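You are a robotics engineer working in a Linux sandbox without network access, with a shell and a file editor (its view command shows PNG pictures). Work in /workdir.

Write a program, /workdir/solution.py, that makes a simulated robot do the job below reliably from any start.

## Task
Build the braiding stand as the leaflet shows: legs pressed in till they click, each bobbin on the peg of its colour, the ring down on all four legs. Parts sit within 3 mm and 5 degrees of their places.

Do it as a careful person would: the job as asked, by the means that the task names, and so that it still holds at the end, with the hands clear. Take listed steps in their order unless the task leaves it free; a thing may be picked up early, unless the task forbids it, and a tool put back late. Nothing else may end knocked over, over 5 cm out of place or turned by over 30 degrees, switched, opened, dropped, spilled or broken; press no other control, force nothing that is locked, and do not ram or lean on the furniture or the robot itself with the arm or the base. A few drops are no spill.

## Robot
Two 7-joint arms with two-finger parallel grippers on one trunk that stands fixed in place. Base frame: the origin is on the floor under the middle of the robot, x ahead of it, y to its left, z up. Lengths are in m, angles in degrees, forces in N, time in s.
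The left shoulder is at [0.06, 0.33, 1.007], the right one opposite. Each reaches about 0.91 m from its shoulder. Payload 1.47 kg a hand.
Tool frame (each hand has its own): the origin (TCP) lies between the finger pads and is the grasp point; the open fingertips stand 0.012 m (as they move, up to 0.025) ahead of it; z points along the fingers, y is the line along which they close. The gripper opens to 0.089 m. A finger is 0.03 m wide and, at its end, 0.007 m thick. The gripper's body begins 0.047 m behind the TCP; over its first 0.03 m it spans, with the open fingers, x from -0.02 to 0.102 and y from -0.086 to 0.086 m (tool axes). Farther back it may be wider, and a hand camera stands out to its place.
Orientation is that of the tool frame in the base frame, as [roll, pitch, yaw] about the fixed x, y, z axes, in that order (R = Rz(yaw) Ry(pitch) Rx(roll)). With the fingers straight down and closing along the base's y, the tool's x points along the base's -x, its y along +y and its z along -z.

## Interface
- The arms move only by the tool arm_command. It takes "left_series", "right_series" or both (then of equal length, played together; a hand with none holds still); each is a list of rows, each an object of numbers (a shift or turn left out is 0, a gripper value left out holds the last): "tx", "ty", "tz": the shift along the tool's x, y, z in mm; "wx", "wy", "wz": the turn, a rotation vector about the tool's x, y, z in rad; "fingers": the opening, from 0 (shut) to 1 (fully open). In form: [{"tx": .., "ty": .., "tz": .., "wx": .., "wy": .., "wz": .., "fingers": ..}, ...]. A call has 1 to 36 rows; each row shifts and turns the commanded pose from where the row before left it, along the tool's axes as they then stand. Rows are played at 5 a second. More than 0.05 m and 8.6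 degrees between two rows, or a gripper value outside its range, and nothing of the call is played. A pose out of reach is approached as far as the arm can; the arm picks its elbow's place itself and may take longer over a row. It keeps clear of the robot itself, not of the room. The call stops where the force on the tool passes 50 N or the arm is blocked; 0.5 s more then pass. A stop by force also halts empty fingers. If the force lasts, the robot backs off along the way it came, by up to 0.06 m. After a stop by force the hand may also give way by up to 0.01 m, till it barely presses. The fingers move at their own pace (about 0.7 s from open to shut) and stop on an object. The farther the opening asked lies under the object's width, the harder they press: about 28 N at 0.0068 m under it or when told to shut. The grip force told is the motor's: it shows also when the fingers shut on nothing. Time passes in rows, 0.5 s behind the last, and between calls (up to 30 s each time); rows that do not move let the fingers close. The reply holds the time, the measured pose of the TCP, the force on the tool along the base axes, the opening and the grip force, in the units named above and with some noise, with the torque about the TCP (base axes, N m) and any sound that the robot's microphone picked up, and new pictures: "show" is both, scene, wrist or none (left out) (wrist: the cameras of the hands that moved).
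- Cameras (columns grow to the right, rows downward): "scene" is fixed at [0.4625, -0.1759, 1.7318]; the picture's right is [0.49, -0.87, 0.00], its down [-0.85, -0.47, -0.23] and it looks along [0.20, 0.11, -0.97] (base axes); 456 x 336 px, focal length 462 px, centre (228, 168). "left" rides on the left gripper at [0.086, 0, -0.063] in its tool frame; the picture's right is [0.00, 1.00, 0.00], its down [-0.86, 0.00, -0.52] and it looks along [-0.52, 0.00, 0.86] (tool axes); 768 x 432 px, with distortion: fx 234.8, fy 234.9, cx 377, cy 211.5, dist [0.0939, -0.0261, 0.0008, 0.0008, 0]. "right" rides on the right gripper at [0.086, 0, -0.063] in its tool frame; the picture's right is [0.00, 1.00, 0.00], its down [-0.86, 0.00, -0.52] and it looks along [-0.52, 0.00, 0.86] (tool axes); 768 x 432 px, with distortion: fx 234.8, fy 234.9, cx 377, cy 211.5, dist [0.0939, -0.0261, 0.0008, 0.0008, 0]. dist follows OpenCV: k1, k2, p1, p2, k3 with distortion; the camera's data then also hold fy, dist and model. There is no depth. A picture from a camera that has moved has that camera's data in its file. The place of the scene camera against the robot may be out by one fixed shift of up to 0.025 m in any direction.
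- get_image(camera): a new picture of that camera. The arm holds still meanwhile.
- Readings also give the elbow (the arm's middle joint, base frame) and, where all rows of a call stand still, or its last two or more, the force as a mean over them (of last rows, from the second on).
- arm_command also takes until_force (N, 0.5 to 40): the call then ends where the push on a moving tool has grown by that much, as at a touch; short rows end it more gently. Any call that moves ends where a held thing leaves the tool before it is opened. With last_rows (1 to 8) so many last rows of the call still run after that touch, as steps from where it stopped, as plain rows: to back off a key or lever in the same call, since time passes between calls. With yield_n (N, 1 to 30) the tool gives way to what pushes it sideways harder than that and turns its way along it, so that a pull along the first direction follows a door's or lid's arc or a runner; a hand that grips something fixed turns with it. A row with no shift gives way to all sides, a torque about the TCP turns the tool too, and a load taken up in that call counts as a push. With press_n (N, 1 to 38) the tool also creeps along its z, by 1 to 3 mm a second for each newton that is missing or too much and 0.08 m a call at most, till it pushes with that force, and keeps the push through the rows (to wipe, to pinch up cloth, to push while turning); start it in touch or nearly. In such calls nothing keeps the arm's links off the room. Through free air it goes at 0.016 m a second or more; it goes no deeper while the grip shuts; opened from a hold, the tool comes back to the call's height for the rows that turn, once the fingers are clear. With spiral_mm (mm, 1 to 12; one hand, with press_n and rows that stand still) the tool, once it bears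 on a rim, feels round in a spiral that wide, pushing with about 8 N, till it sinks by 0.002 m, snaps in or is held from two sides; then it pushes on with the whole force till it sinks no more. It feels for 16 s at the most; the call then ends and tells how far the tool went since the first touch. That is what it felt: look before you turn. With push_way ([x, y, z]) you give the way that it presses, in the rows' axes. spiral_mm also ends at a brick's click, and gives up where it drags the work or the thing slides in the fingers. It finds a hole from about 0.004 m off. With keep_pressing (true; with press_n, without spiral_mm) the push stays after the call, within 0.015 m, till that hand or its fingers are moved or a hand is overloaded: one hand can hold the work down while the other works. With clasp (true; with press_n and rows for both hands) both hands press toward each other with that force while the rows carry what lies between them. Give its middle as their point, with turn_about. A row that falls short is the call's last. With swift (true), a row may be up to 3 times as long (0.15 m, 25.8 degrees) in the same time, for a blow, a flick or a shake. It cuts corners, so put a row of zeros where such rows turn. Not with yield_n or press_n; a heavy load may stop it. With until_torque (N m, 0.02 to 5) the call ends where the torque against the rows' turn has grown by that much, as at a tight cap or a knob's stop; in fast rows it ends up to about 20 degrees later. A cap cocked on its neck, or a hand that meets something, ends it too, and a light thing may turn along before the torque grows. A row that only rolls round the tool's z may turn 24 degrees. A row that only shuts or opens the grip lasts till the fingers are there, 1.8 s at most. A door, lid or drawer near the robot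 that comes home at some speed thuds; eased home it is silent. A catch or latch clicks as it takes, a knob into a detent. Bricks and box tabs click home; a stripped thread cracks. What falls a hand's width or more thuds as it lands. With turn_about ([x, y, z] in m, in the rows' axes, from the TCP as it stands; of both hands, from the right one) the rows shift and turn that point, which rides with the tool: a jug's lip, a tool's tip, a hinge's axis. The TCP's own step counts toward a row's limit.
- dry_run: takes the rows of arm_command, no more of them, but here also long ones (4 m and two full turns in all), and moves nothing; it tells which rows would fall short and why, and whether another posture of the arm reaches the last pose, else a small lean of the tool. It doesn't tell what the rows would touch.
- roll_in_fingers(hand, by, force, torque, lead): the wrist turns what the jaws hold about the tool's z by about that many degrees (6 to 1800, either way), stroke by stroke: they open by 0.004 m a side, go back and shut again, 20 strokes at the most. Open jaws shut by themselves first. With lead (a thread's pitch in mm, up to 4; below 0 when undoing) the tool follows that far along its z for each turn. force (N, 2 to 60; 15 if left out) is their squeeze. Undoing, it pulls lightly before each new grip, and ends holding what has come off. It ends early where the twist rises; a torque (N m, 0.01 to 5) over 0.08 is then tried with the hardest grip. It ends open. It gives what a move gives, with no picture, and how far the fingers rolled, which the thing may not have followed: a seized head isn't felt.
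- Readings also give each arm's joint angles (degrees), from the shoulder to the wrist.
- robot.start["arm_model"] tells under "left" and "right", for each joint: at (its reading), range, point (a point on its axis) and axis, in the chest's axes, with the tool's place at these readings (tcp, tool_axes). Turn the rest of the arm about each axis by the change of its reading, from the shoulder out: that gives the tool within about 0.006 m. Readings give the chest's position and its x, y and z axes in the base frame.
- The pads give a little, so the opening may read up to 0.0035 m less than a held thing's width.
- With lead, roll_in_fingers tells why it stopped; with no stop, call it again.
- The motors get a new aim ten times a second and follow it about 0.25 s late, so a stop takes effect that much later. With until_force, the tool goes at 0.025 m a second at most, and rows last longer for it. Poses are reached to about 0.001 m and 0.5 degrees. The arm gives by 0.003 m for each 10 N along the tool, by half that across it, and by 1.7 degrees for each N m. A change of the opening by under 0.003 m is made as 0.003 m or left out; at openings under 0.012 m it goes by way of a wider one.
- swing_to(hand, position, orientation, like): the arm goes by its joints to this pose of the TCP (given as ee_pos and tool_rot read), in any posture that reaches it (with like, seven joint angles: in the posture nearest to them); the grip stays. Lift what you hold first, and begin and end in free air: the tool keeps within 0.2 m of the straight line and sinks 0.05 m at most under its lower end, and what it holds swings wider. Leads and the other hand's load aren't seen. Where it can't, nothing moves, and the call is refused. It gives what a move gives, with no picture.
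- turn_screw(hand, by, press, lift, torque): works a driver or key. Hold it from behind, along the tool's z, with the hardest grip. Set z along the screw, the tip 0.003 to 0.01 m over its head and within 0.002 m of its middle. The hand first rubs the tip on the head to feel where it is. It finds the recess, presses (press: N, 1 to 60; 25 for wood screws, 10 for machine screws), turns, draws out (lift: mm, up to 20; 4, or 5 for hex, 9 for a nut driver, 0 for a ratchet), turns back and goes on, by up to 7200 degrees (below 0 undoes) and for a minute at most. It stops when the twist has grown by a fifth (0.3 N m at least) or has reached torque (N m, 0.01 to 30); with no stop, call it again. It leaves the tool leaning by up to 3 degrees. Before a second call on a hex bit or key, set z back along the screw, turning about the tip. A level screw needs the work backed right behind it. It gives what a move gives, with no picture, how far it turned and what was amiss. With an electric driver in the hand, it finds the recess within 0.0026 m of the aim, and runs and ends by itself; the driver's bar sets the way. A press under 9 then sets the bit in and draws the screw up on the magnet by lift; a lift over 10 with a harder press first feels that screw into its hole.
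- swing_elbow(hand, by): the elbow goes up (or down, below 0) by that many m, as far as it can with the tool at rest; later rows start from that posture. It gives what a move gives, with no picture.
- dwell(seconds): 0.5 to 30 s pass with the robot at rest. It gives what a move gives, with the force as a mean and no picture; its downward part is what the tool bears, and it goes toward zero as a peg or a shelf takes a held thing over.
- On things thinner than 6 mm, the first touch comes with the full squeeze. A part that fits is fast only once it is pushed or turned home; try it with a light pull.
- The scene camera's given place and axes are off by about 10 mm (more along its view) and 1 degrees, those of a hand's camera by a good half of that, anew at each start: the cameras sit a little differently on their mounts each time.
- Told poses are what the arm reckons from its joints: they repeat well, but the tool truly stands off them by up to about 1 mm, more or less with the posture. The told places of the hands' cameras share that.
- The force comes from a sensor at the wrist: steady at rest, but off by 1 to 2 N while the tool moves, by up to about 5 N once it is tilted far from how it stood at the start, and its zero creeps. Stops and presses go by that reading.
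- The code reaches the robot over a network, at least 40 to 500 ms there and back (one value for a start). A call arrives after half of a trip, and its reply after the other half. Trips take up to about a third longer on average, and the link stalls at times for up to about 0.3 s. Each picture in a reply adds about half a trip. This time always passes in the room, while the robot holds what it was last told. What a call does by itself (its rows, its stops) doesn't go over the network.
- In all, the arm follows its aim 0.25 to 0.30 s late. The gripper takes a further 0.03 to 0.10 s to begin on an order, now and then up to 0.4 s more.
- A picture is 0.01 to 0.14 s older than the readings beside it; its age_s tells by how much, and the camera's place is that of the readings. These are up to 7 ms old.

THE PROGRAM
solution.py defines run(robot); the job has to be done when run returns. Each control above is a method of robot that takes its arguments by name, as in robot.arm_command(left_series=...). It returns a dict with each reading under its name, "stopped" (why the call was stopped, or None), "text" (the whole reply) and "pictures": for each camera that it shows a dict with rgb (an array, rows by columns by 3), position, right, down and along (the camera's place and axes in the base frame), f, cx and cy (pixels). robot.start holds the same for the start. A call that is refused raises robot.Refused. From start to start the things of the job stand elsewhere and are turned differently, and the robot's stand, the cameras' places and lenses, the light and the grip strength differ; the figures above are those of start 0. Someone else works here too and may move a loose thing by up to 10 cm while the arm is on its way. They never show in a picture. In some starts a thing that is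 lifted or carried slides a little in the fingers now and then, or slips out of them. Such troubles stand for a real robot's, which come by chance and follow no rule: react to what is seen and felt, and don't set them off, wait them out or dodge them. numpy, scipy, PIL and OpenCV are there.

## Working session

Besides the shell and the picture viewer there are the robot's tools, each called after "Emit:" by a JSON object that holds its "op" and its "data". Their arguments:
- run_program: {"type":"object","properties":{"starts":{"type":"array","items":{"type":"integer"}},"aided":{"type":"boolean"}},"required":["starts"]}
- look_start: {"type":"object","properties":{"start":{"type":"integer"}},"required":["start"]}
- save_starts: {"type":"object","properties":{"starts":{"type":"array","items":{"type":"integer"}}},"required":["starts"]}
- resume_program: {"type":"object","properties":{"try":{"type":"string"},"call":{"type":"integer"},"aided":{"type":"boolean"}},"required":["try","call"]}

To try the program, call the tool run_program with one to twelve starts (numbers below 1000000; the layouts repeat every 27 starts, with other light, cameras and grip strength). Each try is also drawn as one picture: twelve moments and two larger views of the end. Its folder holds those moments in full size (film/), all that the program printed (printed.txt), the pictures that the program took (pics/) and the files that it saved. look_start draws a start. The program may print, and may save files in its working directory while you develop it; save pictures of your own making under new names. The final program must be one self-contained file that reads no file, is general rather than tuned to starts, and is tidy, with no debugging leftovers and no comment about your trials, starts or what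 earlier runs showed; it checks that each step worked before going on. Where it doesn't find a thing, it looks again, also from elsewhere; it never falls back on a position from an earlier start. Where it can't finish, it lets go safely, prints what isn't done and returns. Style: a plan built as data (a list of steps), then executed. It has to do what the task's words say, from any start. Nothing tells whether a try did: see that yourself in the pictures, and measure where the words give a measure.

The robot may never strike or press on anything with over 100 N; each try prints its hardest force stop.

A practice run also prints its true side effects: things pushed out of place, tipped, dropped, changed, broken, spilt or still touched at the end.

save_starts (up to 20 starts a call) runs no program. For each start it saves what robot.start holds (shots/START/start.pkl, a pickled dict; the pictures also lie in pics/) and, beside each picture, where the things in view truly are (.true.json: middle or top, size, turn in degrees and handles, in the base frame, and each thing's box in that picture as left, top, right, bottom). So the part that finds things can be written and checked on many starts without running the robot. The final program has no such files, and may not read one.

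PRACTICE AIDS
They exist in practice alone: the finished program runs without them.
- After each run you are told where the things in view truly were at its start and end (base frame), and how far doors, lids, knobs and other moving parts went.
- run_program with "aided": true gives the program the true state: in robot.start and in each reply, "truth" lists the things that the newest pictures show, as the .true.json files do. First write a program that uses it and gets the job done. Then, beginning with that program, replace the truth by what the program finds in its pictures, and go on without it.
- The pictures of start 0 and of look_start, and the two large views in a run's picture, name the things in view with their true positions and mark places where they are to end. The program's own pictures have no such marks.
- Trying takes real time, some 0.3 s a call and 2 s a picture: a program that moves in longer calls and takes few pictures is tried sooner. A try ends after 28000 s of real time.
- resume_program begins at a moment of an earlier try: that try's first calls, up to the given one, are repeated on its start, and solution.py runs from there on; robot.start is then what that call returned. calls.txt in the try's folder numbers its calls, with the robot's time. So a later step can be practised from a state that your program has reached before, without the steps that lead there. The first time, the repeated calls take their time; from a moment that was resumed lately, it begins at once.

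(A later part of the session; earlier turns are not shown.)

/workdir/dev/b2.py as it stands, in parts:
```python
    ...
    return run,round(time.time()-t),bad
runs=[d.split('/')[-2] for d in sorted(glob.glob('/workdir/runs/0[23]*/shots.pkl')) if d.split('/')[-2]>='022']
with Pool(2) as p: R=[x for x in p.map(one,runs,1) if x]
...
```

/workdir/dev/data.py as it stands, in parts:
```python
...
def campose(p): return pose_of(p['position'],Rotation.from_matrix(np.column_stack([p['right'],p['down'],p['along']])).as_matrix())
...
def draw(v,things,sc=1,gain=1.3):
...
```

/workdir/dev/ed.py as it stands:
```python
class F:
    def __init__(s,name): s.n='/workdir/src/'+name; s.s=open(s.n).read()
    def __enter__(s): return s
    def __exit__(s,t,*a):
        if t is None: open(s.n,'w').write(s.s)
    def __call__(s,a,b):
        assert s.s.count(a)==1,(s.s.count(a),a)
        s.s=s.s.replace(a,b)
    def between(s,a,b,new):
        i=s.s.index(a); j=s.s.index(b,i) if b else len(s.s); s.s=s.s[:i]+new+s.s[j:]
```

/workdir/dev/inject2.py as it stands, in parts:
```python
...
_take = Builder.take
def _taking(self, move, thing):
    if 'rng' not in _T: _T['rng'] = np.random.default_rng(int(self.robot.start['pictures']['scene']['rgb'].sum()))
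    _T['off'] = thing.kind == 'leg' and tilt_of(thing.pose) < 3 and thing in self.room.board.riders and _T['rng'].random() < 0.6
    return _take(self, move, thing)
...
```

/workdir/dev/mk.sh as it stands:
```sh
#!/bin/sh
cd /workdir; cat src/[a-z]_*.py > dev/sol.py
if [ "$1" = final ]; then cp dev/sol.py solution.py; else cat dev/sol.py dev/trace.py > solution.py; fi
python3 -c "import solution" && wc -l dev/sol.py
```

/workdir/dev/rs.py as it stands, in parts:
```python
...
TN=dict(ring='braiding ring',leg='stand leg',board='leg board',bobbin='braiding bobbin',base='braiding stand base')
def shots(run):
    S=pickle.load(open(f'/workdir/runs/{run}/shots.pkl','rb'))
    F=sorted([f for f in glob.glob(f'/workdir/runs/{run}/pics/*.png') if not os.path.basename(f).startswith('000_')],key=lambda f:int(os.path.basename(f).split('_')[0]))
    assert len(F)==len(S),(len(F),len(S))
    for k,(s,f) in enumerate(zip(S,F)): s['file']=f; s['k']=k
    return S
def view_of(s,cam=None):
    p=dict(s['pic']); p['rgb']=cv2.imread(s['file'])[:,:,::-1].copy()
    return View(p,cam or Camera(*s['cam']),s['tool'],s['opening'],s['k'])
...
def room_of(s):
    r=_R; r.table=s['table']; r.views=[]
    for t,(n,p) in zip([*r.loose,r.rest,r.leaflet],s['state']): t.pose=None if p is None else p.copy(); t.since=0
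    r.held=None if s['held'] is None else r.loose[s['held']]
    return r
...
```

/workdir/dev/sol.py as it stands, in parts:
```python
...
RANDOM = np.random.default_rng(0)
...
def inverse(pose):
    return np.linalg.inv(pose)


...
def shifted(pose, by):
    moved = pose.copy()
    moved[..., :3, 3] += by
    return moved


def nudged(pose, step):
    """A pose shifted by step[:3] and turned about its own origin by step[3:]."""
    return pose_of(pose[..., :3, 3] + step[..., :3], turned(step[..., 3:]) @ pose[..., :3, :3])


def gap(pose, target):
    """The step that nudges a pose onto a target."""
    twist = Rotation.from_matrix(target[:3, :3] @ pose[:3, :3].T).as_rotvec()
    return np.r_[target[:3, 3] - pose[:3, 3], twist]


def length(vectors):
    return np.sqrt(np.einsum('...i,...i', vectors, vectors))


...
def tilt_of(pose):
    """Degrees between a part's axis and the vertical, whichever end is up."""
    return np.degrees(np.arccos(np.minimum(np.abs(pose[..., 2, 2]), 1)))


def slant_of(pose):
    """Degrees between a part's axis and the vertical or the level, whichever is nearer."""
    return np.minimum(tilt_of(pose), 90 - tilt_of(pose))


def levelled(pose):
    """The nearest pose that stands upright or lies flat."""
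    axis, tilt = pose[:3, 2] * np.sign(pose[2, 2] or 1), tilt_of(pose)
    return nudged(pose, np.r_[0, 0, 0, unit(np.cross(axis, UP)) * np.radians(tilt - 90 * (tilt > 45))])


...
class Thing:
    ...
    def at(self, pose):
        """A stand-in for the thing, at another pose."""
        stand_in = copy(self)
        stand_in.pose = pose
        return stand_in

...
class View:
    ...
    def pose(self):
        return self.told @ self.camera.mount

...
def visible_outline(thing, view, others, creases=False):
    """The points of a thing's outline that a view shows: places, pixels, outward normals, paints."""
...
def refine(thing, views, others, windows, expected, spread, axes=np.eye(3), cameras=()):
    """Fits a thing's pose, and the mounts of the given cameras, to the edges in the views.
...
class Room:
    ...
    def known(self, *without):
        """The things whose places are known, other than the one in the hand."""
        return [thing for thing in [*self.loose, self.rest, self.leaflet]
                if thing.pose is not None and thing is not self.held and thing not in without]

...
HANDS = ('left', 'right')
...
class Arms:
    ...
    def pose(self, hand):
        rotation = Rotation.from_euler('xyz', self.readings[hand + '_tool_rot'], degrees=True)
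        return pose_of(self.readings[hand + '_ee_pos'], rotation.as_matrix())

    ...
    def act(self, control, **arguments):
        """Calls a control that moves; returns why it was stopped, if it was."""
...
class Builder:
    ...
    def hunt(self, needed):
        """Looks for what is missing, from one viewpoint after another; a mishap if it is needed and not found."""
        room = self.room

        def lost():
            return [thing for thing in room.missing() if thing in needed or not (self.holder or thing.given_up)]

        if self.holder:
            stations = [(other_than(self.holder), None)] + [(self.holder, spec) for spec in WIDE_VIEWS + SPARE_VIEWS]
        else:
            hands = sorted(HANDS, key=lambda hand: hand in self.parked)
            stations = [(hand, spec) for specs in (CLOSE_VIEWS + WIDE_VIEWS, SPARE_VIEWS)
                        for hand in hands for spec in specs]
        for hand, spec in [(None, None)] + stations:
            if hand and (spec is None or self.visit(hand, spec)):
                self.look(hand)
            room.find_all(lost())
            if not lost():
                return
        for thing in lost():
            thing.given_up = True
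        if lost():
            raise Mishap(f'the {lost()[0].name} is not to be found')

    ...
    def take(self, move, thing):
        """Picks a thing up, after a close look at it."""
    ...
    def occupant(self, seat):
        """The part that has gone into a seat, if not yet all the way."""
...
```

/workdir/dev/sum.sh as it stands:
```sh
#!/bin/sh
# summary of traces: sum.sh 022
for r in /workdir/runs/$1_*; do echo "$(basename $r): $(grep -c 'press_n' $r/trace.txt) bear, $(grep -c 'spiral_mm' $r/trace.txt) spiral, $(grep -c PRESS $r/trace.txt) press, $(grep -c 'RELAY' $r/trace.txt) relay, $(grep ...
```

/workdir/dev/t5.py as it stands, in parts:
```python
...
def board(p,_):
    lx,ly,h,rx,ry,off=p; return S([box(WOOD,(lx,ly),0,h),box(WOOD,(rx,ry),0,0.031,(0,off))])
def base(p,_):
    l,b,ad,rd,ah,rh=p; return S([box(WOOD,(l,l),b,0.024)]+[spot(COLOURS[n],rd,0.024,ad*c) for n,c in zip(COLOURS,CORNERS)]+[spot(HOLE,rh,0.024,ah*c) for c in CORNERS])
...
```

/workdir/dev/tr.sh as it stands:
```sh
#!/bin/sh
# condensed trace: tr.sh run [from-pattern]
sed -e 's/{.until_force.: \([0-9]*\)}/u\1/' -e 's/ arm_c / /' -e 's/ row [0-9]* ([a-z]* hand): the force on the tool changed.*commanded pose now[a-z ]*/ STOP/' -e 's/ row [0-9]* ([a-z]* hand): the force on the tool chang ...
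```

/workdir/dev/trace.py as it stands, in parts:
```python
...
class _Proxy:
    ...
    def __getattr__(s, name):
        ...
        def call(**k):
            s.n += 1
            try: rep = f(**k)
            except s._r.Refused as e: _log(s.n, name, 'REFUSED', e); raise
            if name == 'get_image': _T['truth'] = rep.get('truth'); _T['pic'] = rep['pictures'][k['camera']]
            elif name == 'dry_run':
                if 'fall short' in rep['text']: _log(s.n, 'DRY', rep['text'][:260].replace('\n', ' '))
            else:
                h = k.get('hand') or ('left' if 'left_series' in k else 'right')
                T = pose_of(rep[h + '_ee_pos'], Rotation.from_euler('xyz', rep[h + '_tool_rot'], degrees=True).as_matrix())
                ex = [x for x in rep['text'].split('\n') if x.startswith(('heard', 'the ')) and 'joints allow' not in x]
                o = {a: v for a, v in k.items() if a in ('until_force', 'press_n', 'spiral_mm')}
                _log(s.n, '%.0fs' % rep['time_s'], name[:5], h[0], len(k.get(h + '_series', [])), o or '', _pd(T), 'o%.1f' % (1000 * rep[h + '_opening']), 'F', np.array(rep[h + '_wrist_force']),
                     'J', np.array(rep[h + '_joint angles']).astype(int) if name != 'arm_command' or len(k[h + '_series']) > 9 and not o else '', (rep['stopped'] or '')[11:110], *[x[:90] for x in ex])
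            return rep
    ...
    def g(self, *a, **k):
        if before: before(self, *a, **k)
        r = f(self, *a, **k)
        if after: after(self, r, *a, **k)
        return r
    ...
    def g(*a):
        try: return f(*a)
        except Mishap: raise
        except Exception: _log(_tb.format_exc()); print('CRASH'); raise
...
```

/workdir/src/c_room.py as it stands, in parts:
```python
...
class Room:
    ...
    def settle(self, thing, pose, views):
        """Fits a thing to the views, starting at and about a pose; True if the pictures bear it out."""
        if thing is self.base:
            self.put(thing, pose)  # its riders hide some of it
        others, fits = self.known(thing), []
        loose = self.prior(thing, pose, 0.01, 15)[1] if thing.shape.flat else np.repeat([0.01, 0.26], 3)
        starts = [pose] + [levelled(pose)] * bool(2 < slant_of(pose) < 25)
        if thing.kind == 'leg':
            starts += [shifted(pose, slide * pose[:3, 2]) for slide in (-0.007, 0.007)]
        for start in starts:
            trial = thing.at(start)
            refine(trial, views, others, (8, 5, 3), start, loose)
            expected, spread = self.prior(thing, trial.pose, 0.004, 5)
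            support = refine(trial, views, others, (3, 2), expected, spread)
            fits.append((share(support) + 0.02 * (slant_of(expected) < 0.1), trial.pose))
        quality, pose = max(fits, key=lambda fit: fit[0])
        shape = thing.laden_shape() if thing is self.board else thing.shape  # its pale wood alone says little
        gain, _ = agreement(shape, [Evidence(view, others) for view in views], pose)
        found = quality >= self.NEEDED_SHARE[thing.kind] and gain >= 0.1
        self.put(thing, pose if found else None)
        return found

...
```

View /workdir/v/l1.png

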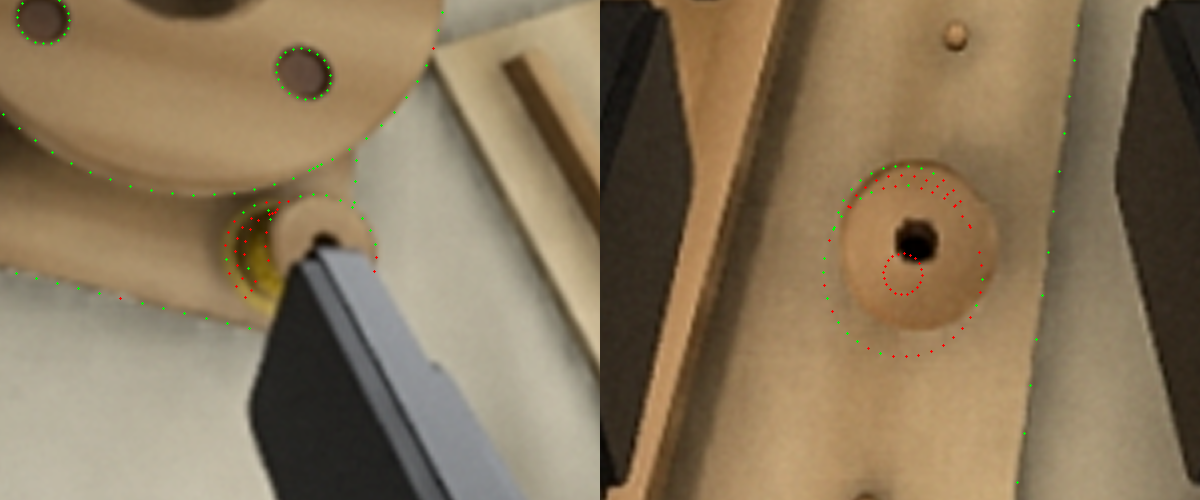

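```bash
cd /workdir && dev/tr.sh 034_start77 | grep -B8 -A22 "look 22 " | cut -c1-200; cd dev; cat > r9.py <<'E'
from rs import *
S=shots('034_start77'); ims=[]
for k in (22,23):
    s=S[k]; r=room_of(S[22]); v=view_of(s); print(s['pic'].get('age_s'))
    ims.append(draw(v,r.known(r.leaflet,r.rest),2))
cv2.imwrite('../v/l2.png',np.vstack(ims))
E
python3 r9.py; grep -h -E "look [0-9]+ .*LOST" ../runs/03[124]*/trace.txt | sed -E 's/err\[[^]]*\]//g' | cut -c1-150
```

```text
 look 20 leg err[-2.3 -0.3 -0.2] t0.1/0
83 149s l 3 u6 [.6276 .1564 .8863|-15.2 40.0 0.0] o39.6 F [-0.7 -0.1 -0.5]
 look 21 leg err[-2.1 0.1 -0.2] t0.3/0
85 151s l 2 [.6263 .1568 .8755|-15.2 40.0 0.0] o39.6 F [-0.4 0. -0.6]
86 154s l 4 u6 [.6254 .1571 .8163|-14.7 39.7 -0.3] o39.6 F [-0.4 -0.1 -0.5]
87 155s l 1 [.6254 .1571 .8163|-14.7 39.7 -0.3] o21.6 F [-0.8 0.2 -0.5]
88 157s l 6 [.6240 .1574 .8648|-14.5 39.6 -0.5] o21.6 F [-2.4 0.7 -2.3]
 held 22 False leg err[-1.6 0. -2.5] t0.5/0 chg [0.3 -0.5 -2.4 0.1 -0.1 -0. ]
 look 22 LOST base LOST leg LOST leg LOST red bobbin
 find 1 base err[-7. 1.5 -7.2] t0.1/0 y0.2
 CHOOSE leg left cost 0.1 final [.6240 .1574 .8648|-14.5 39.6 -0.5] [.6118 -.1349 .8061|-41.6 39.8 -0.1] .0216
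91 166s l 29 [.6130 -.1356 .8574|-41.6 39.9 -0.1] o21.6 F [-0.4 -1.2 -1.6] J [15 42 24 95 -56 8 40] 
 held 23 False leg err[-1.6 1. -3.8] t0.0/0 chg [-0.1 0.3 0.1 -0. -0.1 -0. ]
 look 23 base err[-1.9 0.7 -2.3] t0.1/0 y0.1
 slide_in [.6169 -.1357 .8110|-41.5 39.9 -0.3]
93 169s l 3 u5 [.6179 -.1356 .8373|-41.6 39.9 -0.2] o21.6 F [-0.2 -1.4 -1.6]
94 171s l 29 u8 [.6178 -.1356 .8239|-41.6 39.9 -0.2] o21.6 F [0. -1.1 -1.2] J STOP
95 173s l 10 {'press_n': 9} [.6158 -.1346 .8099|-41.9 40.1 0.2] o21.6 F [-2.8 1.6 9.4]
96 174s l 11 u4 [.6158 -.1345 .8099|-41.8 40.4 0.2] o21.6 F [-0.2 -1.1 -0.9] J STOP
97 175s l 2 [.6158 -.1345 .8098|-41.8 40.7 0.1] o21.6 F [-0.9 -0.6 3.3]
98 176s l 2 [.6158 -.1344 .8098|-41.9 40.8 0.1] o21.6 F [-1. -0.5 7.5]
99 177s l 2 [.6160 -.1348 .8098|-41.5 40.3 0.3] o21.6 F [-1. -0.5 11.3]
100 178s l 2 [.6155 -.1346 .8097|-42.2 40.4 0.5] o21.6 F [1.2 -1.5 14.4]
101 179s l 2 [.6156 -.1343 .8088|-41.6 40.6 0.0] o21.6 F [0.3 -1. 17.8] J heard: snap
102 180s l 3 [.6157 -.1343 .8088|-41.6 40.5 -0.0] o21.6 F [-0.3 -1.2 -0.6]
103 181s l 1 [.6157 -.1342 .8086|-41.6 40.5 -0.0] o29.5 F [0. -0.6 -1.1]
104 183s l 5 [.6162 -.1346 .8792|-41.6 40.5 -0.0] o29.5 F [-0.3 -0.8 -1.3]
 look 24 base err[-1.8 0.9 -2. ] t0.1/0 y0.0; leg err[-1.6 1. -2.3] t0.1/0
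 find 3 red bobbin LOST
107 190s l 3 [.6159 -.1349 .9190|-41.6 40.5 -0.0] o29.5 F [0.1 -1. -1.4]
108 192s l 6 [.6293 -.0295 .9195|-45.2 25.0 -0.1] o88.7 F [0.4 -0.8 -0.9]
0.113
0.123
   look 35 base  t0.0/0 y-0.1; ?green bobbin LOST LOST green bobbin
   look 43 ?green bobbin LOST LOST green bobbin
   look 41 ?yellow bobbin LOST LOST yellow bobbin
   look 37  LOST yellow bobbin
   look 34 ?green bobbin LOST LOST green bobbin
   look 30 ?green bobbin LOST LOST green bobbin
   look 68 base  t0.0/0 y0.0; ?leg  t0.0/0; ?leg  t0.0/0; ?leg  t0.0/0; ?leg  t0.0/0; ?green bobbin  t0.0/0; ?blue bobbin  t0.0/0; ?yellow bobbin LOST
   look 22  LOST base LOST leg LOST leg LOST red bobbin
   look 48 ?red bobbin LOST LOST red bobbin
```

View /workdir/v/l2.png

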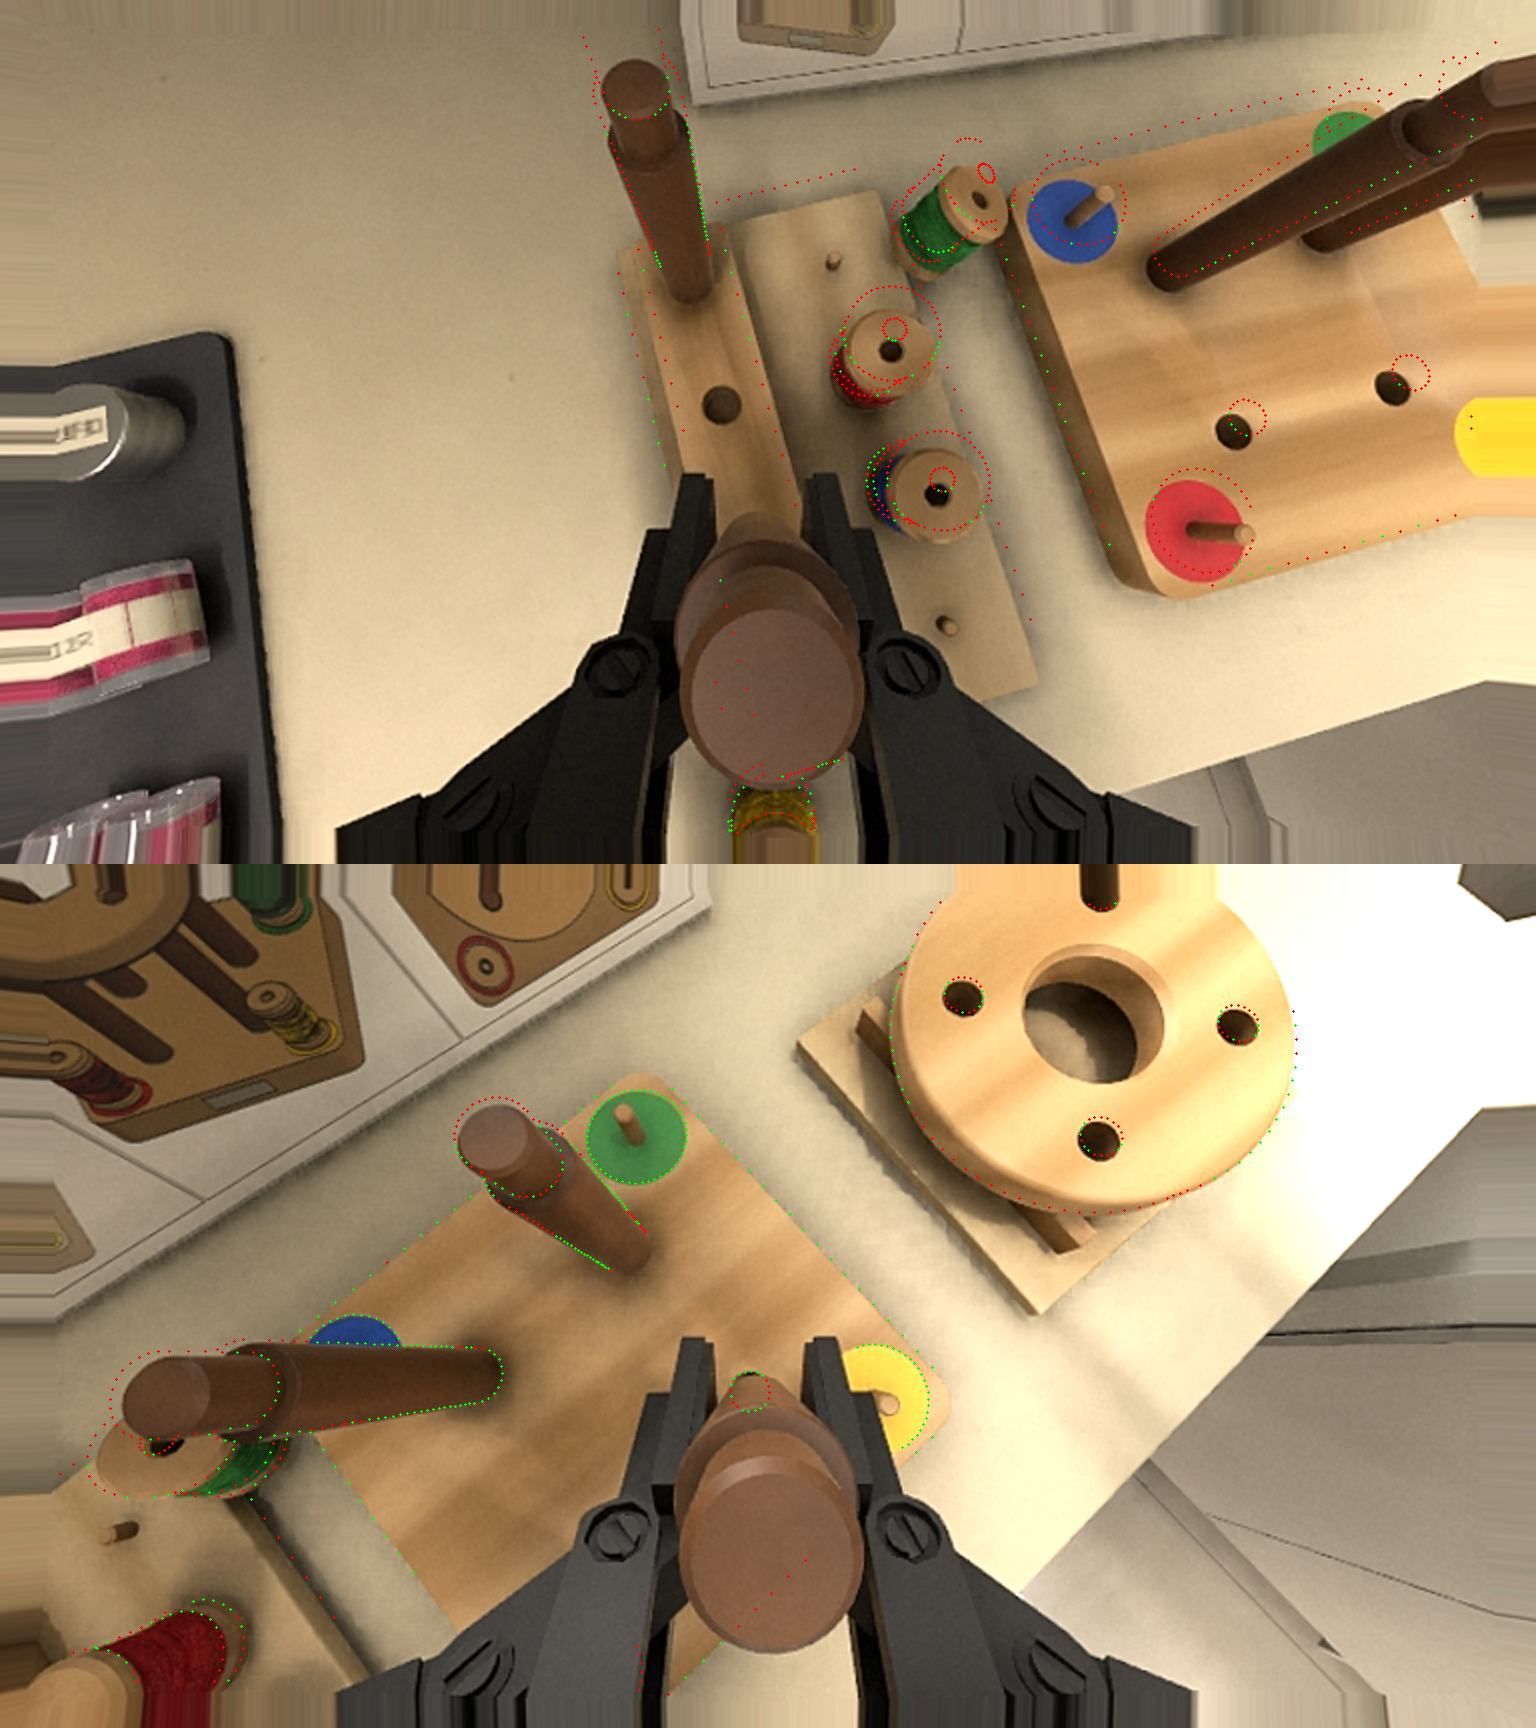

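```bash
cd /workdir/dev; cat > r10.py <<'E'
from data import *
np.set_printoptions(precision=2)
allv=[]
for f in sorted(glob.glob('/workdir/runs/03[124]*/shots.pkl')):
    S=pickle.load(open(f,'rb')); D=[]
    for h in HANDS:
        rel=[(k,inverse(s['tool'])@campose(s['pic'])) for k,s in enumerate(S) if s['hand']==h]
        G=np.array([gap(rel[0][1],m) for k,m in rel]); G-=np.median(G,0)
        D+=[(1000*length(g[:3]),57.3*length(g[3:]),k) for g,(k,m) in zip(G,rel)]
    D=np.array(D); allv.append(D); big=D[np.argsort(-D[:,0])[:3]]
    print(f.split('/')[-2],'age %.2f'%np.mean([s['pic']['age_s'] for s in S]),'median %.2f'%np.median(D[:,0]),[(int(k),round(a,1),round(b,2)) for a,b,k in big.tolist()])
A=np.vstack(allv); print(len(A),np.percentile(A[:,0],[50,90,99,100]))
E
python3 r10.py; sed -n 84,96p ../runs/034_start77/calls.txt; dev=1; grep -n "calib" ../runs/034_start77/trace.txt | cut -c1-220
```

```text
031_start55 age 0.04 median 0.44 [(50, 1.3, 0.07), (8, 1.0, 0.17), (5, 0.9, 0.13)]
031_start56 age 0.03 median 0.36 [(65, 1.3, 0.09), (32, 0.9, 0.05), (35, 0.8, 0.03)]
031_start57 age 0.03 median 0.37 [(40, 1.1, 0.03), (17, 0.9, 0.03), (23, 0.9, 0.06)]
031_start58 age 0.03 median 0.36 [(27, 1.7, 0.06), (44, 1.0, 0.12), (57, 1.0, 0.03)]
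031_start59 age 0.03 median 0.44 [(60, 1.2, 0.1), (0, 1.0, 0.1), (58, 0.9, 0.08)]
031_start60 age 0.04 median 0.30 [(38, 1.6, 0.24), (40, 1.2, 0.14), (60, 0.9, 0.08)]
031_start61 age 0.03 median 0.32 [(5, 1.3, 0.05), (8, 0.8, 0.07), (4, 0.7, 0.03)]
031_start62 age 0.04 median 0.34 [(7, 0.8, 0.06), (37, 0.7, 0.08), (32, 0.7, 0.09)]
032_start63 age 0.04 median 0.38 [(64, 1.1, 0.09), (13, 1.0, 0.06), (8, 0.9, 0.1)]
032_start64 age 0.04 median 0.38 [(49, 0.8, 0.01), (63, 0.8, 0.05), (30, 0.8, 0.06)]
032_start65 age 0.04 median 0.39 [(26, 1.3, 0.1), (17, 0.9, 0.08), (32, 0.8, 0.04)]
032_start66 age 0.04 median 0.42 [(4, 1.0, 0.05), (67, 0.8, 0.04), (10, 0.7, 0.06)]
032_start67 age 0.03 median 0.35 [(33, 1.2, 0.09), (15, 1.2, 0.07), (64, 1.0, 0.07)]
032_start68 age 0.03 median 0.30 [(2, 1.1, 0.07), (35, 0.8, 0.06), (28, 0.8, 0.09)]
032_start69 age 0.10 median 0.38 [(35, 0.9, 0.07), (32, 0.8, 0.11), (41, 0.8, 0.03)]
032_start82 age 0.03 median 0.39 [(64, 0.9, 0.06), (17, 0.8, 0.1), (30, 0.7, 0.22)]
034_start74 age 0.04 median 0.35 [(58, 1.0, 0.12), (63, 0.9, 0.03), (56, 0.9, 0.05)]
034_start76 age 0.08 median 0.36 [(64, 1.0, 0.09), (30, 0.9, 0.12), (59, 0.8, 0.04)]
034_start77 age 0.12 median 0.36 [(22, 1.3, 0.14), (65, 0.7, 0.15), (60, 0.7, 0.09)]
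034_start78 age 0.04 median 0.32 [(26, 1.1, 0.11), (4, 0.8, 0.08), (21, 0.7, 0.08)]
1380 [0.36 0.68 1.06 1.71]
84 149.1 s get_image
85 151.0 s arm_command
86 154.2 s arm_command
87 155.1 s arm_command
88 157.0 s arm_command
89 157.1 s get_image
90 159.3 s dry_run
91 165.7 s arm_command
92 165.7 s get_image
93 168.6 s arm_command
94 170.6 s arm_command
95 173.2 s arm_command
96 174.3 s arm_command
14:   calib True base err[-0.9  0.4 -0.5] t0.1/0 y0.0 0.7394511155807741 [array([-1. ,  6.4,  6.7, -0.1,  0.3,  0.1]), array([8. , 7.8, 1.1, 0.2, 0.3, 0.3])]
```

```bash
cd /workdir/dev; cat > r11.py <<'E'
"""two-view re-finds of bobbins from their true poses: tilt errors"""
from rs import *
from multiprocessing import Pool
def one(run):
    S=shots(run); out=[]
    for k in range(11,len(S)-1,3):
        if S[k]['held'] is not None or S[k+1]['held'] is not None or (k+2<len(S) and S[k+2]['held'] is not None): continue
        V=[view_of(S[k]),view_of(S[k+1])]
        for i in range(7,11):
            r=room_of(S[k+1]); r.board.riders={}; r.base.riders={}; t=r.loose[i]
            if t.pose is None or r.base.pose is None: continue
            c=[x for x in S[k+1]['truth'] or [] if x['name']==TN['bobbin'] and length(x['centre']-t.pose[:3,3])<0.004]
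            if not c: continue
            tt=min(c[0]['tilt'],180-c[0]['tilt']); pose=t.pose
            if abs(tt-tilt_of(pose))>4 or min(len(visible_outline(t,v,r.known(t))[0]) for v in V)<16: continue
            t.pose=None; RANDOM=np.random.default_rng(k); ok=r.settle(t,nudged(pose,RANDOM.normal(size=6)*np.repeat([0.001,0.06],3)),V)
            out.append((min(tt,90-tt),ok,abs(tilt_of(t.pose)-tt) if ok else 0,1000*length(t.pose[:3,3]-c[0]['centre']) if ok else 0))
    return out
runs=[d.split('/')[-2] for d in sorted(glob.glob('/workdir/runs/03[124]*/shots.pkl'))]
with Pool(2) as p: A=np.array([x for o in p.map(one,runs,1) for x in o],float)
for name,m in (('level',A[:,0]<2),('leaning',A[:,0]>=2)):
    B=A[m]; print(name,len(B),'not found',int((B[:,1]==0).sum()),'tilt>5',int((B[:,2]>5).sum()),'pos>3',int((B[:,3]>3).sum()))
print(np.unique(A[:,0].round()))
E
time python3 r11.py
python3 - <<'E'
from ed import F
with F('c_room.py') as f:
    f("""        starts = [pose] + [levelled(pose)] * bool(2 < slant_of(pose) < 25)
        if thing.kind == 'leg':
            starts += [shifted(pose, slide * pose[:3, 2]) for slide in (-0.007, 0.007)]
        for start in starts:
            trial = thing.at(start)
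            refine(trial, views, others, (8, 5, 3), start, loose)
""","""        starts = [(pose, loose)]
        if not thing.shape.flat and slant_of(pose) < 25:
            starts += [(levelled(pose), loose * [1, 1, 1, 0.02, 0.02, 1])]
        if thing.kind == 'leg':
            starts += [(shifted(pose, slide * pose[:3, 2]), loose) for slide in (-0.007, 0.007)]
        for start, leeway in starts:
            trial = thing.at(start)
            refine(trial, views, others, (8, 5, 3), start, leeway)
""")
E
time python3 r11.py; sed -i 's/share(support) + 0.02 \* (slant_of(expected)/share(support) + 0.05 * (slant_of(expected)/' ../src/c_room.py; python3 r11.py
```

```text
level 364 not found 24 tilt>5 8 pos>3 24
leaning 6 not found 0 tilt>5 0 pos>3 0
[ 0. 17. 23. 33.]
level 364 not found 22 tilt>5 4 pos>3 18
leaning 6 not found 0 tilt>5 0 pos>3 0
[ 0. 17. 23. 33.]
level 364 not found 19 tilt>5 2 pos>3 16
leaning 6 not found 0 tilt>5 0 pos>3 0
[ 0. 17. 23. 33.]
real	1m1.063s
user	1m57.395s
sys	0m1.153s

real	1m1.293s
user	1m58.298s
sys	0m1.084s
```

```bash
cd /workdir/dev; python3 - <<'E'
from ed import F
with F('c_room.py') as f:
    f("""        if support[0, 1] < 30:
            return False if gain < -0.4 else None
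""","""        if quality < needed and visible < 0.1 and thing in self.base.riders:  # a glimpse won't do to give it up
            return None
        if support[0, 1] < 30:
            return False if gain < -0.4 else None
""")
with F('e_arms.py') as f:
    f("""    def fingers(self, hand, opening):
""","""    def picture(self, hand):
        \"\"\"A picture taken at rest, since it is a little older than the pose that comes with it.\"\"\"
        self.act(self.robot.dwell, seconds=0.5)
        return self.robot.get_image(camera=hand)['pictures'][hand]

    def fingers(self, hand, opening):
""")
with F('f_build.py') as f:
    f("""        picture = self.robot.get_image(camera=hand)['pictures'][hand]
""","""        picture = self.arms.picture(hand)
""")
    f("""    def take(self, move, thing):
        \"\"\"Picks a thing up, after a close look at it.\"\"\"
""","""    def take(self, move, thing, seat):
        \"\"\"Picks a thing up, unless a close look shows it to be in its seat after all.\"\"\"
""")
    f("""[thing], opening)
        tool = thing.pose @ grip
""","""[thing], opening)
        if self.occupant(seat):
            return
        tool = thing.pose @ grip
""")
    f("self.take(move, thing)","self.take(move, thing, seat)")
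E
python3 - <<'E'
s=open('/workdir/dev/trace.py').read()
s=s.replace("            elif name == 'dry_run':","            elif name == 'dwell': pass\n            elif name == 'dry_run':")
open('/workdir/dev/trace.py','w').write(s)
E
grep -n "take" inject*.py | head; ./mk.sh; awk 'length>120' sol.py; sed -i "s/>='022'\]/>='024']/" b2.py; timeout 570 python3 b2.py
```

```text
inject2.py:2:# ===== DEV: legs taken out of place, as after a slide =====
inject2.py:4:_take = Builder.take
inject2.py:8:    return _take(self, move, thing)
inject2.py:9:Builder.take = _taking
1970 dev/sol.py
67 13.417910447761194
('024_start15', 13, ['leg [-3.1  1.2  1.2] t0/0', 'yellow bobbin [-2.5  2.4  0.7] t0/0'])
```

```bash
cd /workdir && dev/mk.sh && sed -i 's/def _taking(self, move, thing)/def _taking(self, move, thing, seat)/; s/return _take(self, move, thing)/return _take(self, move, thing, seat)/' dev/inject2.py && diff dev/final_v1.py dev/sol.py
```

```text
1970 dev/sol.py
804c804,806
<         starts = [pose] + [levelled(pose)] * bool(2 < slant_of(pose) < 25)
---
>         starts = [(pose, loose)]
>         if not thing.shape.flat and slant_of(pose) < 25:
>             starts += [(levelled(pose), loose * [1, 1, 1, 0.02, 0.02, 1])]
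806,807c808,809
<             starts += [shifted(pose, slide * pose[:3, 2]) for slide in (-0.007, 0.007)]
<         for start in starts:
---
>             starts += [(shifted(pose, slide * pose[:3, 2]), loose) for slide in (-0.007, 0.007)]
>         for start, leeway in starts:
809c811
<             refine(trial, views, others, (8, 5, 3), start, loose)
---
>             refine(trial, views, others, (8, 5, 3), start, leeway)
812c814
<             fits.append((share(support) + 0.02 * (slant_of(expected) < 0.1), trial.pose))
---
>             fits.append((share(support) + 0.05 * (slant_of(expected) < 0.1), trial.pose))
814c816,817
<         gain, _ = agreement(thing.shape, [Evidence(view, others) for view in views], pose)
---
>         shape = thing.laden_shape() if thing is self.board else thing.shape  # its pale wood alone says little
>         gain, _ = agreement(shape, [Evidence(view, others) for view in views], pose)
824c827
<         if thing.last_pose is not None and self.settle(thing, thing.last_pose, views):
---
>         if thing.last_pose is not None and thing is not self.board and self.settle(thing, thing.last_pose, views):
831a835,836
>             if thing is self.board and thing.last_pose is not None and pose[:3, 0] @ thing.last_pose[:3, 0] < 0:
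>                 pose = pose @ pose_of(rotation=yawed(180))  # once empty, it looks much the same either way round
879a885,886
>         if quality < needed and visible < 0.1 and thing in self.base.riders:  # a glimpse won't do to give it up
>             return None
1377a1385,1389
>     def picture(self, hand):
>         """A picture taken at rest, since it is a little older than the pose that comes with it."""
>         self.act(self.robot.dwell, seconds=0.5)
>         return self.robot.get_image(camera=hand)['pictures'][hand]
> 
1582c1594
<         picture = self.robot.get_image(camera=hand)['pictures'][hand]
---
>         picture = self.arms.picture(hand)
1679,1680c1691,1692
<     def take(self, move, thing):
<         """Picks a thing up, after a close look at it."""
---
>     def take(self, move, thing, seat):
>         """Picks a thing up, unless a close look shows it to be in its seat after all."""
1683a1696,1697
>         if self.occupant(seat):
>             return
1879c1893
<                 self.take(move, thing)
---
>                 self.take(move, thing, seat)
```

Emit:
{"op": "run_program", "data": {"starts": [76,77,79,80], "aided": true}}

```text
start 76: the program ran to its end; ended at 580 s after 348 calls; force stops 0; side effects: none; picture: runs/035_start76/film.png
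truly, at the start (base frame, m): braiding stand base middle [0.664, -0.11, 0.763], turned -98.0 degrees; braiding bobbin middle [0.689, 0.086, 0.771], turned 10.0 degrees; braiding bobbin middle [0.553, 0.003, 0.758], turned 1.0 degrees; braiding bobbin middle [0.75, 0.053, 0.771], turned 88.0 degrees; braiding bobbin middle [0.631, 0.086, 0.771], turned -40.0 degrees; braiding ring middle [0.629, -0.358, 0.776], turned -68.0 degrees; stand leg middle [0.573, 0.156, 0.813], turned -90.0 degrees; stand leg middle [0.631, 0.156, 0.813], turned -90.0 degrees; stand leg middle [0.689, 0.156, 0.813], turned -90.0 degrees; stand leg middle [0.747, 0.156, 0.813], turned -90.0 degrees; leg board middle [0.66, 0.12, 0.755], turned -90.0 degrees; spool pack middle [0.572, 0.425, 0.759], turned -95.0 degrees; ring rest middle [0.629, -0.358, 0.753], turned -68.0 degrees; spool pack middle [0.66, 0.425, 0.759], turned -84.0 degrees
truly, at the end (base frame, m): braiding stand base middle [0.664, -0.11, 0.763], turned -98.0 degrees; braiding bobbin middle [0.602, -0.027, 0.784], turned -15.0 degrees; braiding bobbin middle [0.582, -0.173, 0.784], turned 127.0 degrees; braiding bobbin middle [0.728, -0.193, 0.784], turned 81.0 degrees; braiding bobbin middle [0.748, -0.047, 0.784], turned -76.0 degrees; braiding ring middle [0.665, -0.11, 0.858], turned -98.0 degrees; stand leg middle [0.708, -0.077, 0.807], turned -102.0 degrees; stand leg middle [0.621, -0.143, 0.807], turned -116.0 degrees; stand leg middle [0.698, -0.154, 0.807], turned -129.0 degrees; stand leg middle [0.631, -0.066, 0.807], turned -119.0 degrees; spool pack middle [0.572, 0.425, 0.759], turned -95.0 degrees; ring rest middle [0.629, -0.358, 0.753], turned -68.0 degrees; spool pack middle [0.572, 0.519,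 0.759], turned -86.0 degrees; spool pack middle [0.66, 0.425, 0.759], turned -84.0 degrees; calculator middle [0.3, -0.58, 0.81], turned 174.0 degrees; mat middle [0.66, 0.472, 0.742], turned -90.0 degrees
The stand is built.

start 77: the program ran to its end; ended at 528 s after 329 calls; force stops 0; side effects: none; picture: runs/035_start77/film.png
truly, at the start (base frame, m): braiding stand base middle [0.66, -0.1, 0.763], turned -90.0 degrees; braiding bobbin middle [0.689, 0.086, 0.771], turned 10.0 degrees; braiding bobbin middle [0.514, 0.179, 0.76], turned -172.0 degrees; braiding bobbin middle [0.746, 0.033, 0.765], turned 80.0 degrees; braiding bobbin middle [0.631, 0.086, 0.771], turned -40.0 degrees; braiding ring middle [0.64, -0.345, 0.776], turned -93.0 degrees; stand leg middle [0.573, 0.156, 0.813], turned -90.0 degrees; stand leg middle [0.631, 0.156, 0.813], turned -90.0 degrees; stand leg middle [0.689, 0.156, 0.813], turned -90.0 degrees; stand leg middle [0.747, 0.156, 0.813], turned -90.0 degrees; leg board middle [0.66, 0.12, 0.755], turned -90.0 degrees; ring rest middle [0.64, -0.345, 0.753], turned -93.0 degrees; spool pack middle [0.572, 0.425, 0.759], turned -95.0 degrees; spool pack middle [0.66, 0.425, 0.759], turned -84.0 degrees
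truly, at the end (base frame, m): braiding stand base middle [0.66, -0.1, 0.763], turned -90.0 degrees; braiding bobbin middle [0.586, -0.027, 0.784], turned -15.0 degrees; braiding bobbin middle [0.586, -0.175, 0.784], turned -178.0 degrees; braiding bobbin middle [0.734, -0.174, 0.784], turned -175.0 degrees; braiding bobbin middle [0.734, -0.026, 0.784], turned -69.0 degrees; braiding ring middle [0.66, -0.1, 0.858], turned -90.0 degrees; stand leg middle [0.699, -0.061, 0.807], turned -108.0 degrees; stand leg middle [0.699, -0.139, 0.807], turned -124.0 degrees; stand leg middle [0.621, -0.139, 0.807], turned -113.0 degrees; stand leg middle [0.621, -0.061, 0.807], turned -111.0 degrees; spool pack middle [0.572, 0.425, 0.759], turned -95.0 degrees; spool pack middle [0.572, 0.519, 0.759], turned -86.0 degrees; ring rest middle [0.64, -0.345, 0.753], turned -93.0 degrees; spool pack middle [0.66, 0.425, 0.759], turned -84.0 degrees; calculator middle [0.3, -0.58, 0.81], turned 174.0 degrees; mat middle [0.66, 0.472, 0.742], turned -90.0 degrees
The stand is built.

start 79: the program ran to its end; ended at 586 s after 327 calls; force stops 0; side effects: none; picture: runs/035_start79/film.png
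truly, at the start (base frame, m): braiding stand base middle [0.696, -0.05, 0.763], turned -80.0 degrees; braiding bobbin middle [0.689, 0.136, 0.771], turned 10.0 degrees; braiding bobbin middle [0.525, -0.025, 0.76], turned -92.0 degrees; braiding bobbin middle [0.747, 0.136, 0.771], turned 60.0 degrees; braiding bobbin middle [0.631, 0.136, 0.771], turned -40.0 degrees; braiding ring middle [0.646, -0.308, 0.776], turned -96.0 degrees; stand leg middle [0.573, 0.206, 0.813], turned -90.0 degrees; stand leg middle [0.631, 0.206, 0.813], turned -90.0 degrees; stand leg middle [0.689, 0.206, 0.813], turned -90.0 degrees; stand leg middle [0.747, 0.206, 0.813], turned -90.0 degrees; spool pack middle [0.572, 0.475, 0.759], turned -95.0 degrees; leg board middle [0.66, 0.17, 0.755], turned -90.0 degrees; spool pack middle [0.66, 0.475, 0.759], turned -84.0 degrees; spool pack middle [0.572, 0.569, 0.759], turned -86.0 degrees; ring rest middle [0.646, -0.308, 0.753], turned -96.0 degrees; mat middle [0.66, 0.522, 0.742], turned -90.0 degrees
truly, at the end (base frame, m): braiding stand base middle [0.696, -0.05, 0.763], turned -80.0 degrees; braiding bobbin middle [0.61, 0.01, 0.784], turned -11.0 degrees; braiding bobbin middle [0.637, -0.136, 0.784], turned -95.0 degrees; braiding bobbin middle [0.782, -0.11, 0.784], turned 96.0 degrees; braiding bobbin middle [0.756, 0.036, 0.784], turned -60.0 degrees; braiding ring middle [0.696, -0.05, 0.858], turned -80.0 degrees; stand leg middle [0.741, -0.081, 0.807], turned -113.0 degrees; stand leg middle [0.727, -0.005, 0.807], turned -108.0 degrees; stand leg middle [0.664, -0.095, 0.807], turned -110.0 degrees; stand leg middle [0.651, -0.018, 0.807], turned -116.0 degrees; spool pack middle [0.572, 0.475, 0.759], turned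 -95.0 degrees; calculator middle [0.3, -0.53, 0.81], turned 174.0 degrees; ring rest middle [0.646, -0.308, 0.753], turned -96.0 degrees; spool pack middle [0.66, 0.475, 0.759], turned -84.0 degrees; spool pack middle [0.572, 0.569, 0.759], turned -86.0 degrees; rubber stamp middle [0.33, -0.65, 0.839], turned -172.0 degrees
The stand is built.

start 80: the program ran to its end; ended at 663 s after 323 calls; force stops 0; side effects: none; picture: runs/035_start80/film.png
truly, at the start (base frame, m): braiding stand base middle [0.663, -0.09, 0.763], turned -94.0 degrees; braiding bobbin middle [0.689, 0.086, 0.771], turned 10.0 degrees; braiding bobbin middle [0.52, -0.143, 0.76], turned 88.0 degrees; braiding bobbin middle [0.747, 0.086, 0.771], turned 60.0 degrees; braiding bobbin middle [0.631, 0.086, 0.771], turned -40.0 degrees; braiding ring middle [0.671, -0.314, 0.776], turned -96.0 degrees; stand leg middle [0.573, 0.156, 0.813], turned -90.0 degrees; stand leg middle [0.631, 0.156, 0.813], turned -90.0 degrees; stand leg middle [0.689, 0.156, 0.813], turned -90.0 degrees; stand leg middle [0.747, 0.156, 0.813], turned -90.0 degrees; spool pack middle [0.572, 0.425, 0.759], turned -95.0 degrees; leg board middle [0.66, 0.12, 0.755], turned -90.0 degrees; spool pack middle [0.66, 0.425, 0.759], turned -84.0 degrees; spool pack middle [0.572, 0.519, 0.759], turned -86.0 degrees; mat middle [0.66, 0.472, 0.742], turned -90.0 degrees; clasp tin middle [0.748, 0.425, 0.756], turned -90.0 degrees
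truly, at the end (base frame, m): braiding stand base middle [0.663, -0.09, 0.763], turned -94.0 degrees; braiding bobbin middle [0.595, -0.01, 0.784], turned -9.0 degrees; braiding bobbin middle [0.584, -0.157, 0.784], turned 96.0 degrees; braiding bobbin middle [0.731, -0.169, 0.784], turned 88.0 degrees; braiding bobbin middle [0.742, -0.021, 0.784], turned -81.0 degrees; braiding ring middle [0.663, -0.089, 0.858], turned -94.0 degrees; stand leg middle [0.705, -0.054, 0.807], turned -111.0 degrees; stand leg middle [0.621, -0.126, 0.807], turned -114.0 degrees; stand leg middle [0.699, -0.131, 0.807], turned -129.0 degrees; stand leg middle [0.627, -0.048, 0.807], turned -117.0 degrees; spool pack middle [0.572, 0.425, 0.759], turned -95.0 degrees; spool pack middle [0.572, 0.519, 0.759], turned -86.0 degrees; spool pack middle [0.66, 0.425, 0.759], turned -84.0 degrees; ring rest middle [0.671, -0.314, 0.753], turned -96.0 degrees; calculator middle [0.3, -0.58, 0.81], turned 174.0 degrees; mat middle [0.66, 0.472, 0.742], turned -90.0 degrees
The stand is built.
```

```bash
cd /workdir && dev/sum.sh 035; grep -c -E "LOST|MISHAP|CRASH" runs/035_*/trace.txt; dev/mk.sh final && cp solution.py dev/final_v2.py && grep -c -i -E "truth|trace|pickle|debug" solution.py
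```

```text
035_start76: 2 bear, 0 spiral, 0 press, 2 relay, 0 lost, real 732.
035_start77: 2 bear, 0 spiral, 0 press, 0 relay, 0 lost, real 663.
035_start79: 3 bear, 0 spiral, 0 press, 0 relay, 0 lost, real 705.
035_start80: 0 bear, 0 spiral, 0 press, 0 relay, 0 lost, real 736.
runs/035_start76/trace.txt:0
runs/035_start77/trace.txt:0
runs/035_start79/trace.txt:0
runs/035_start80/trace.txt:0
1970 dev/sol.py
0
```

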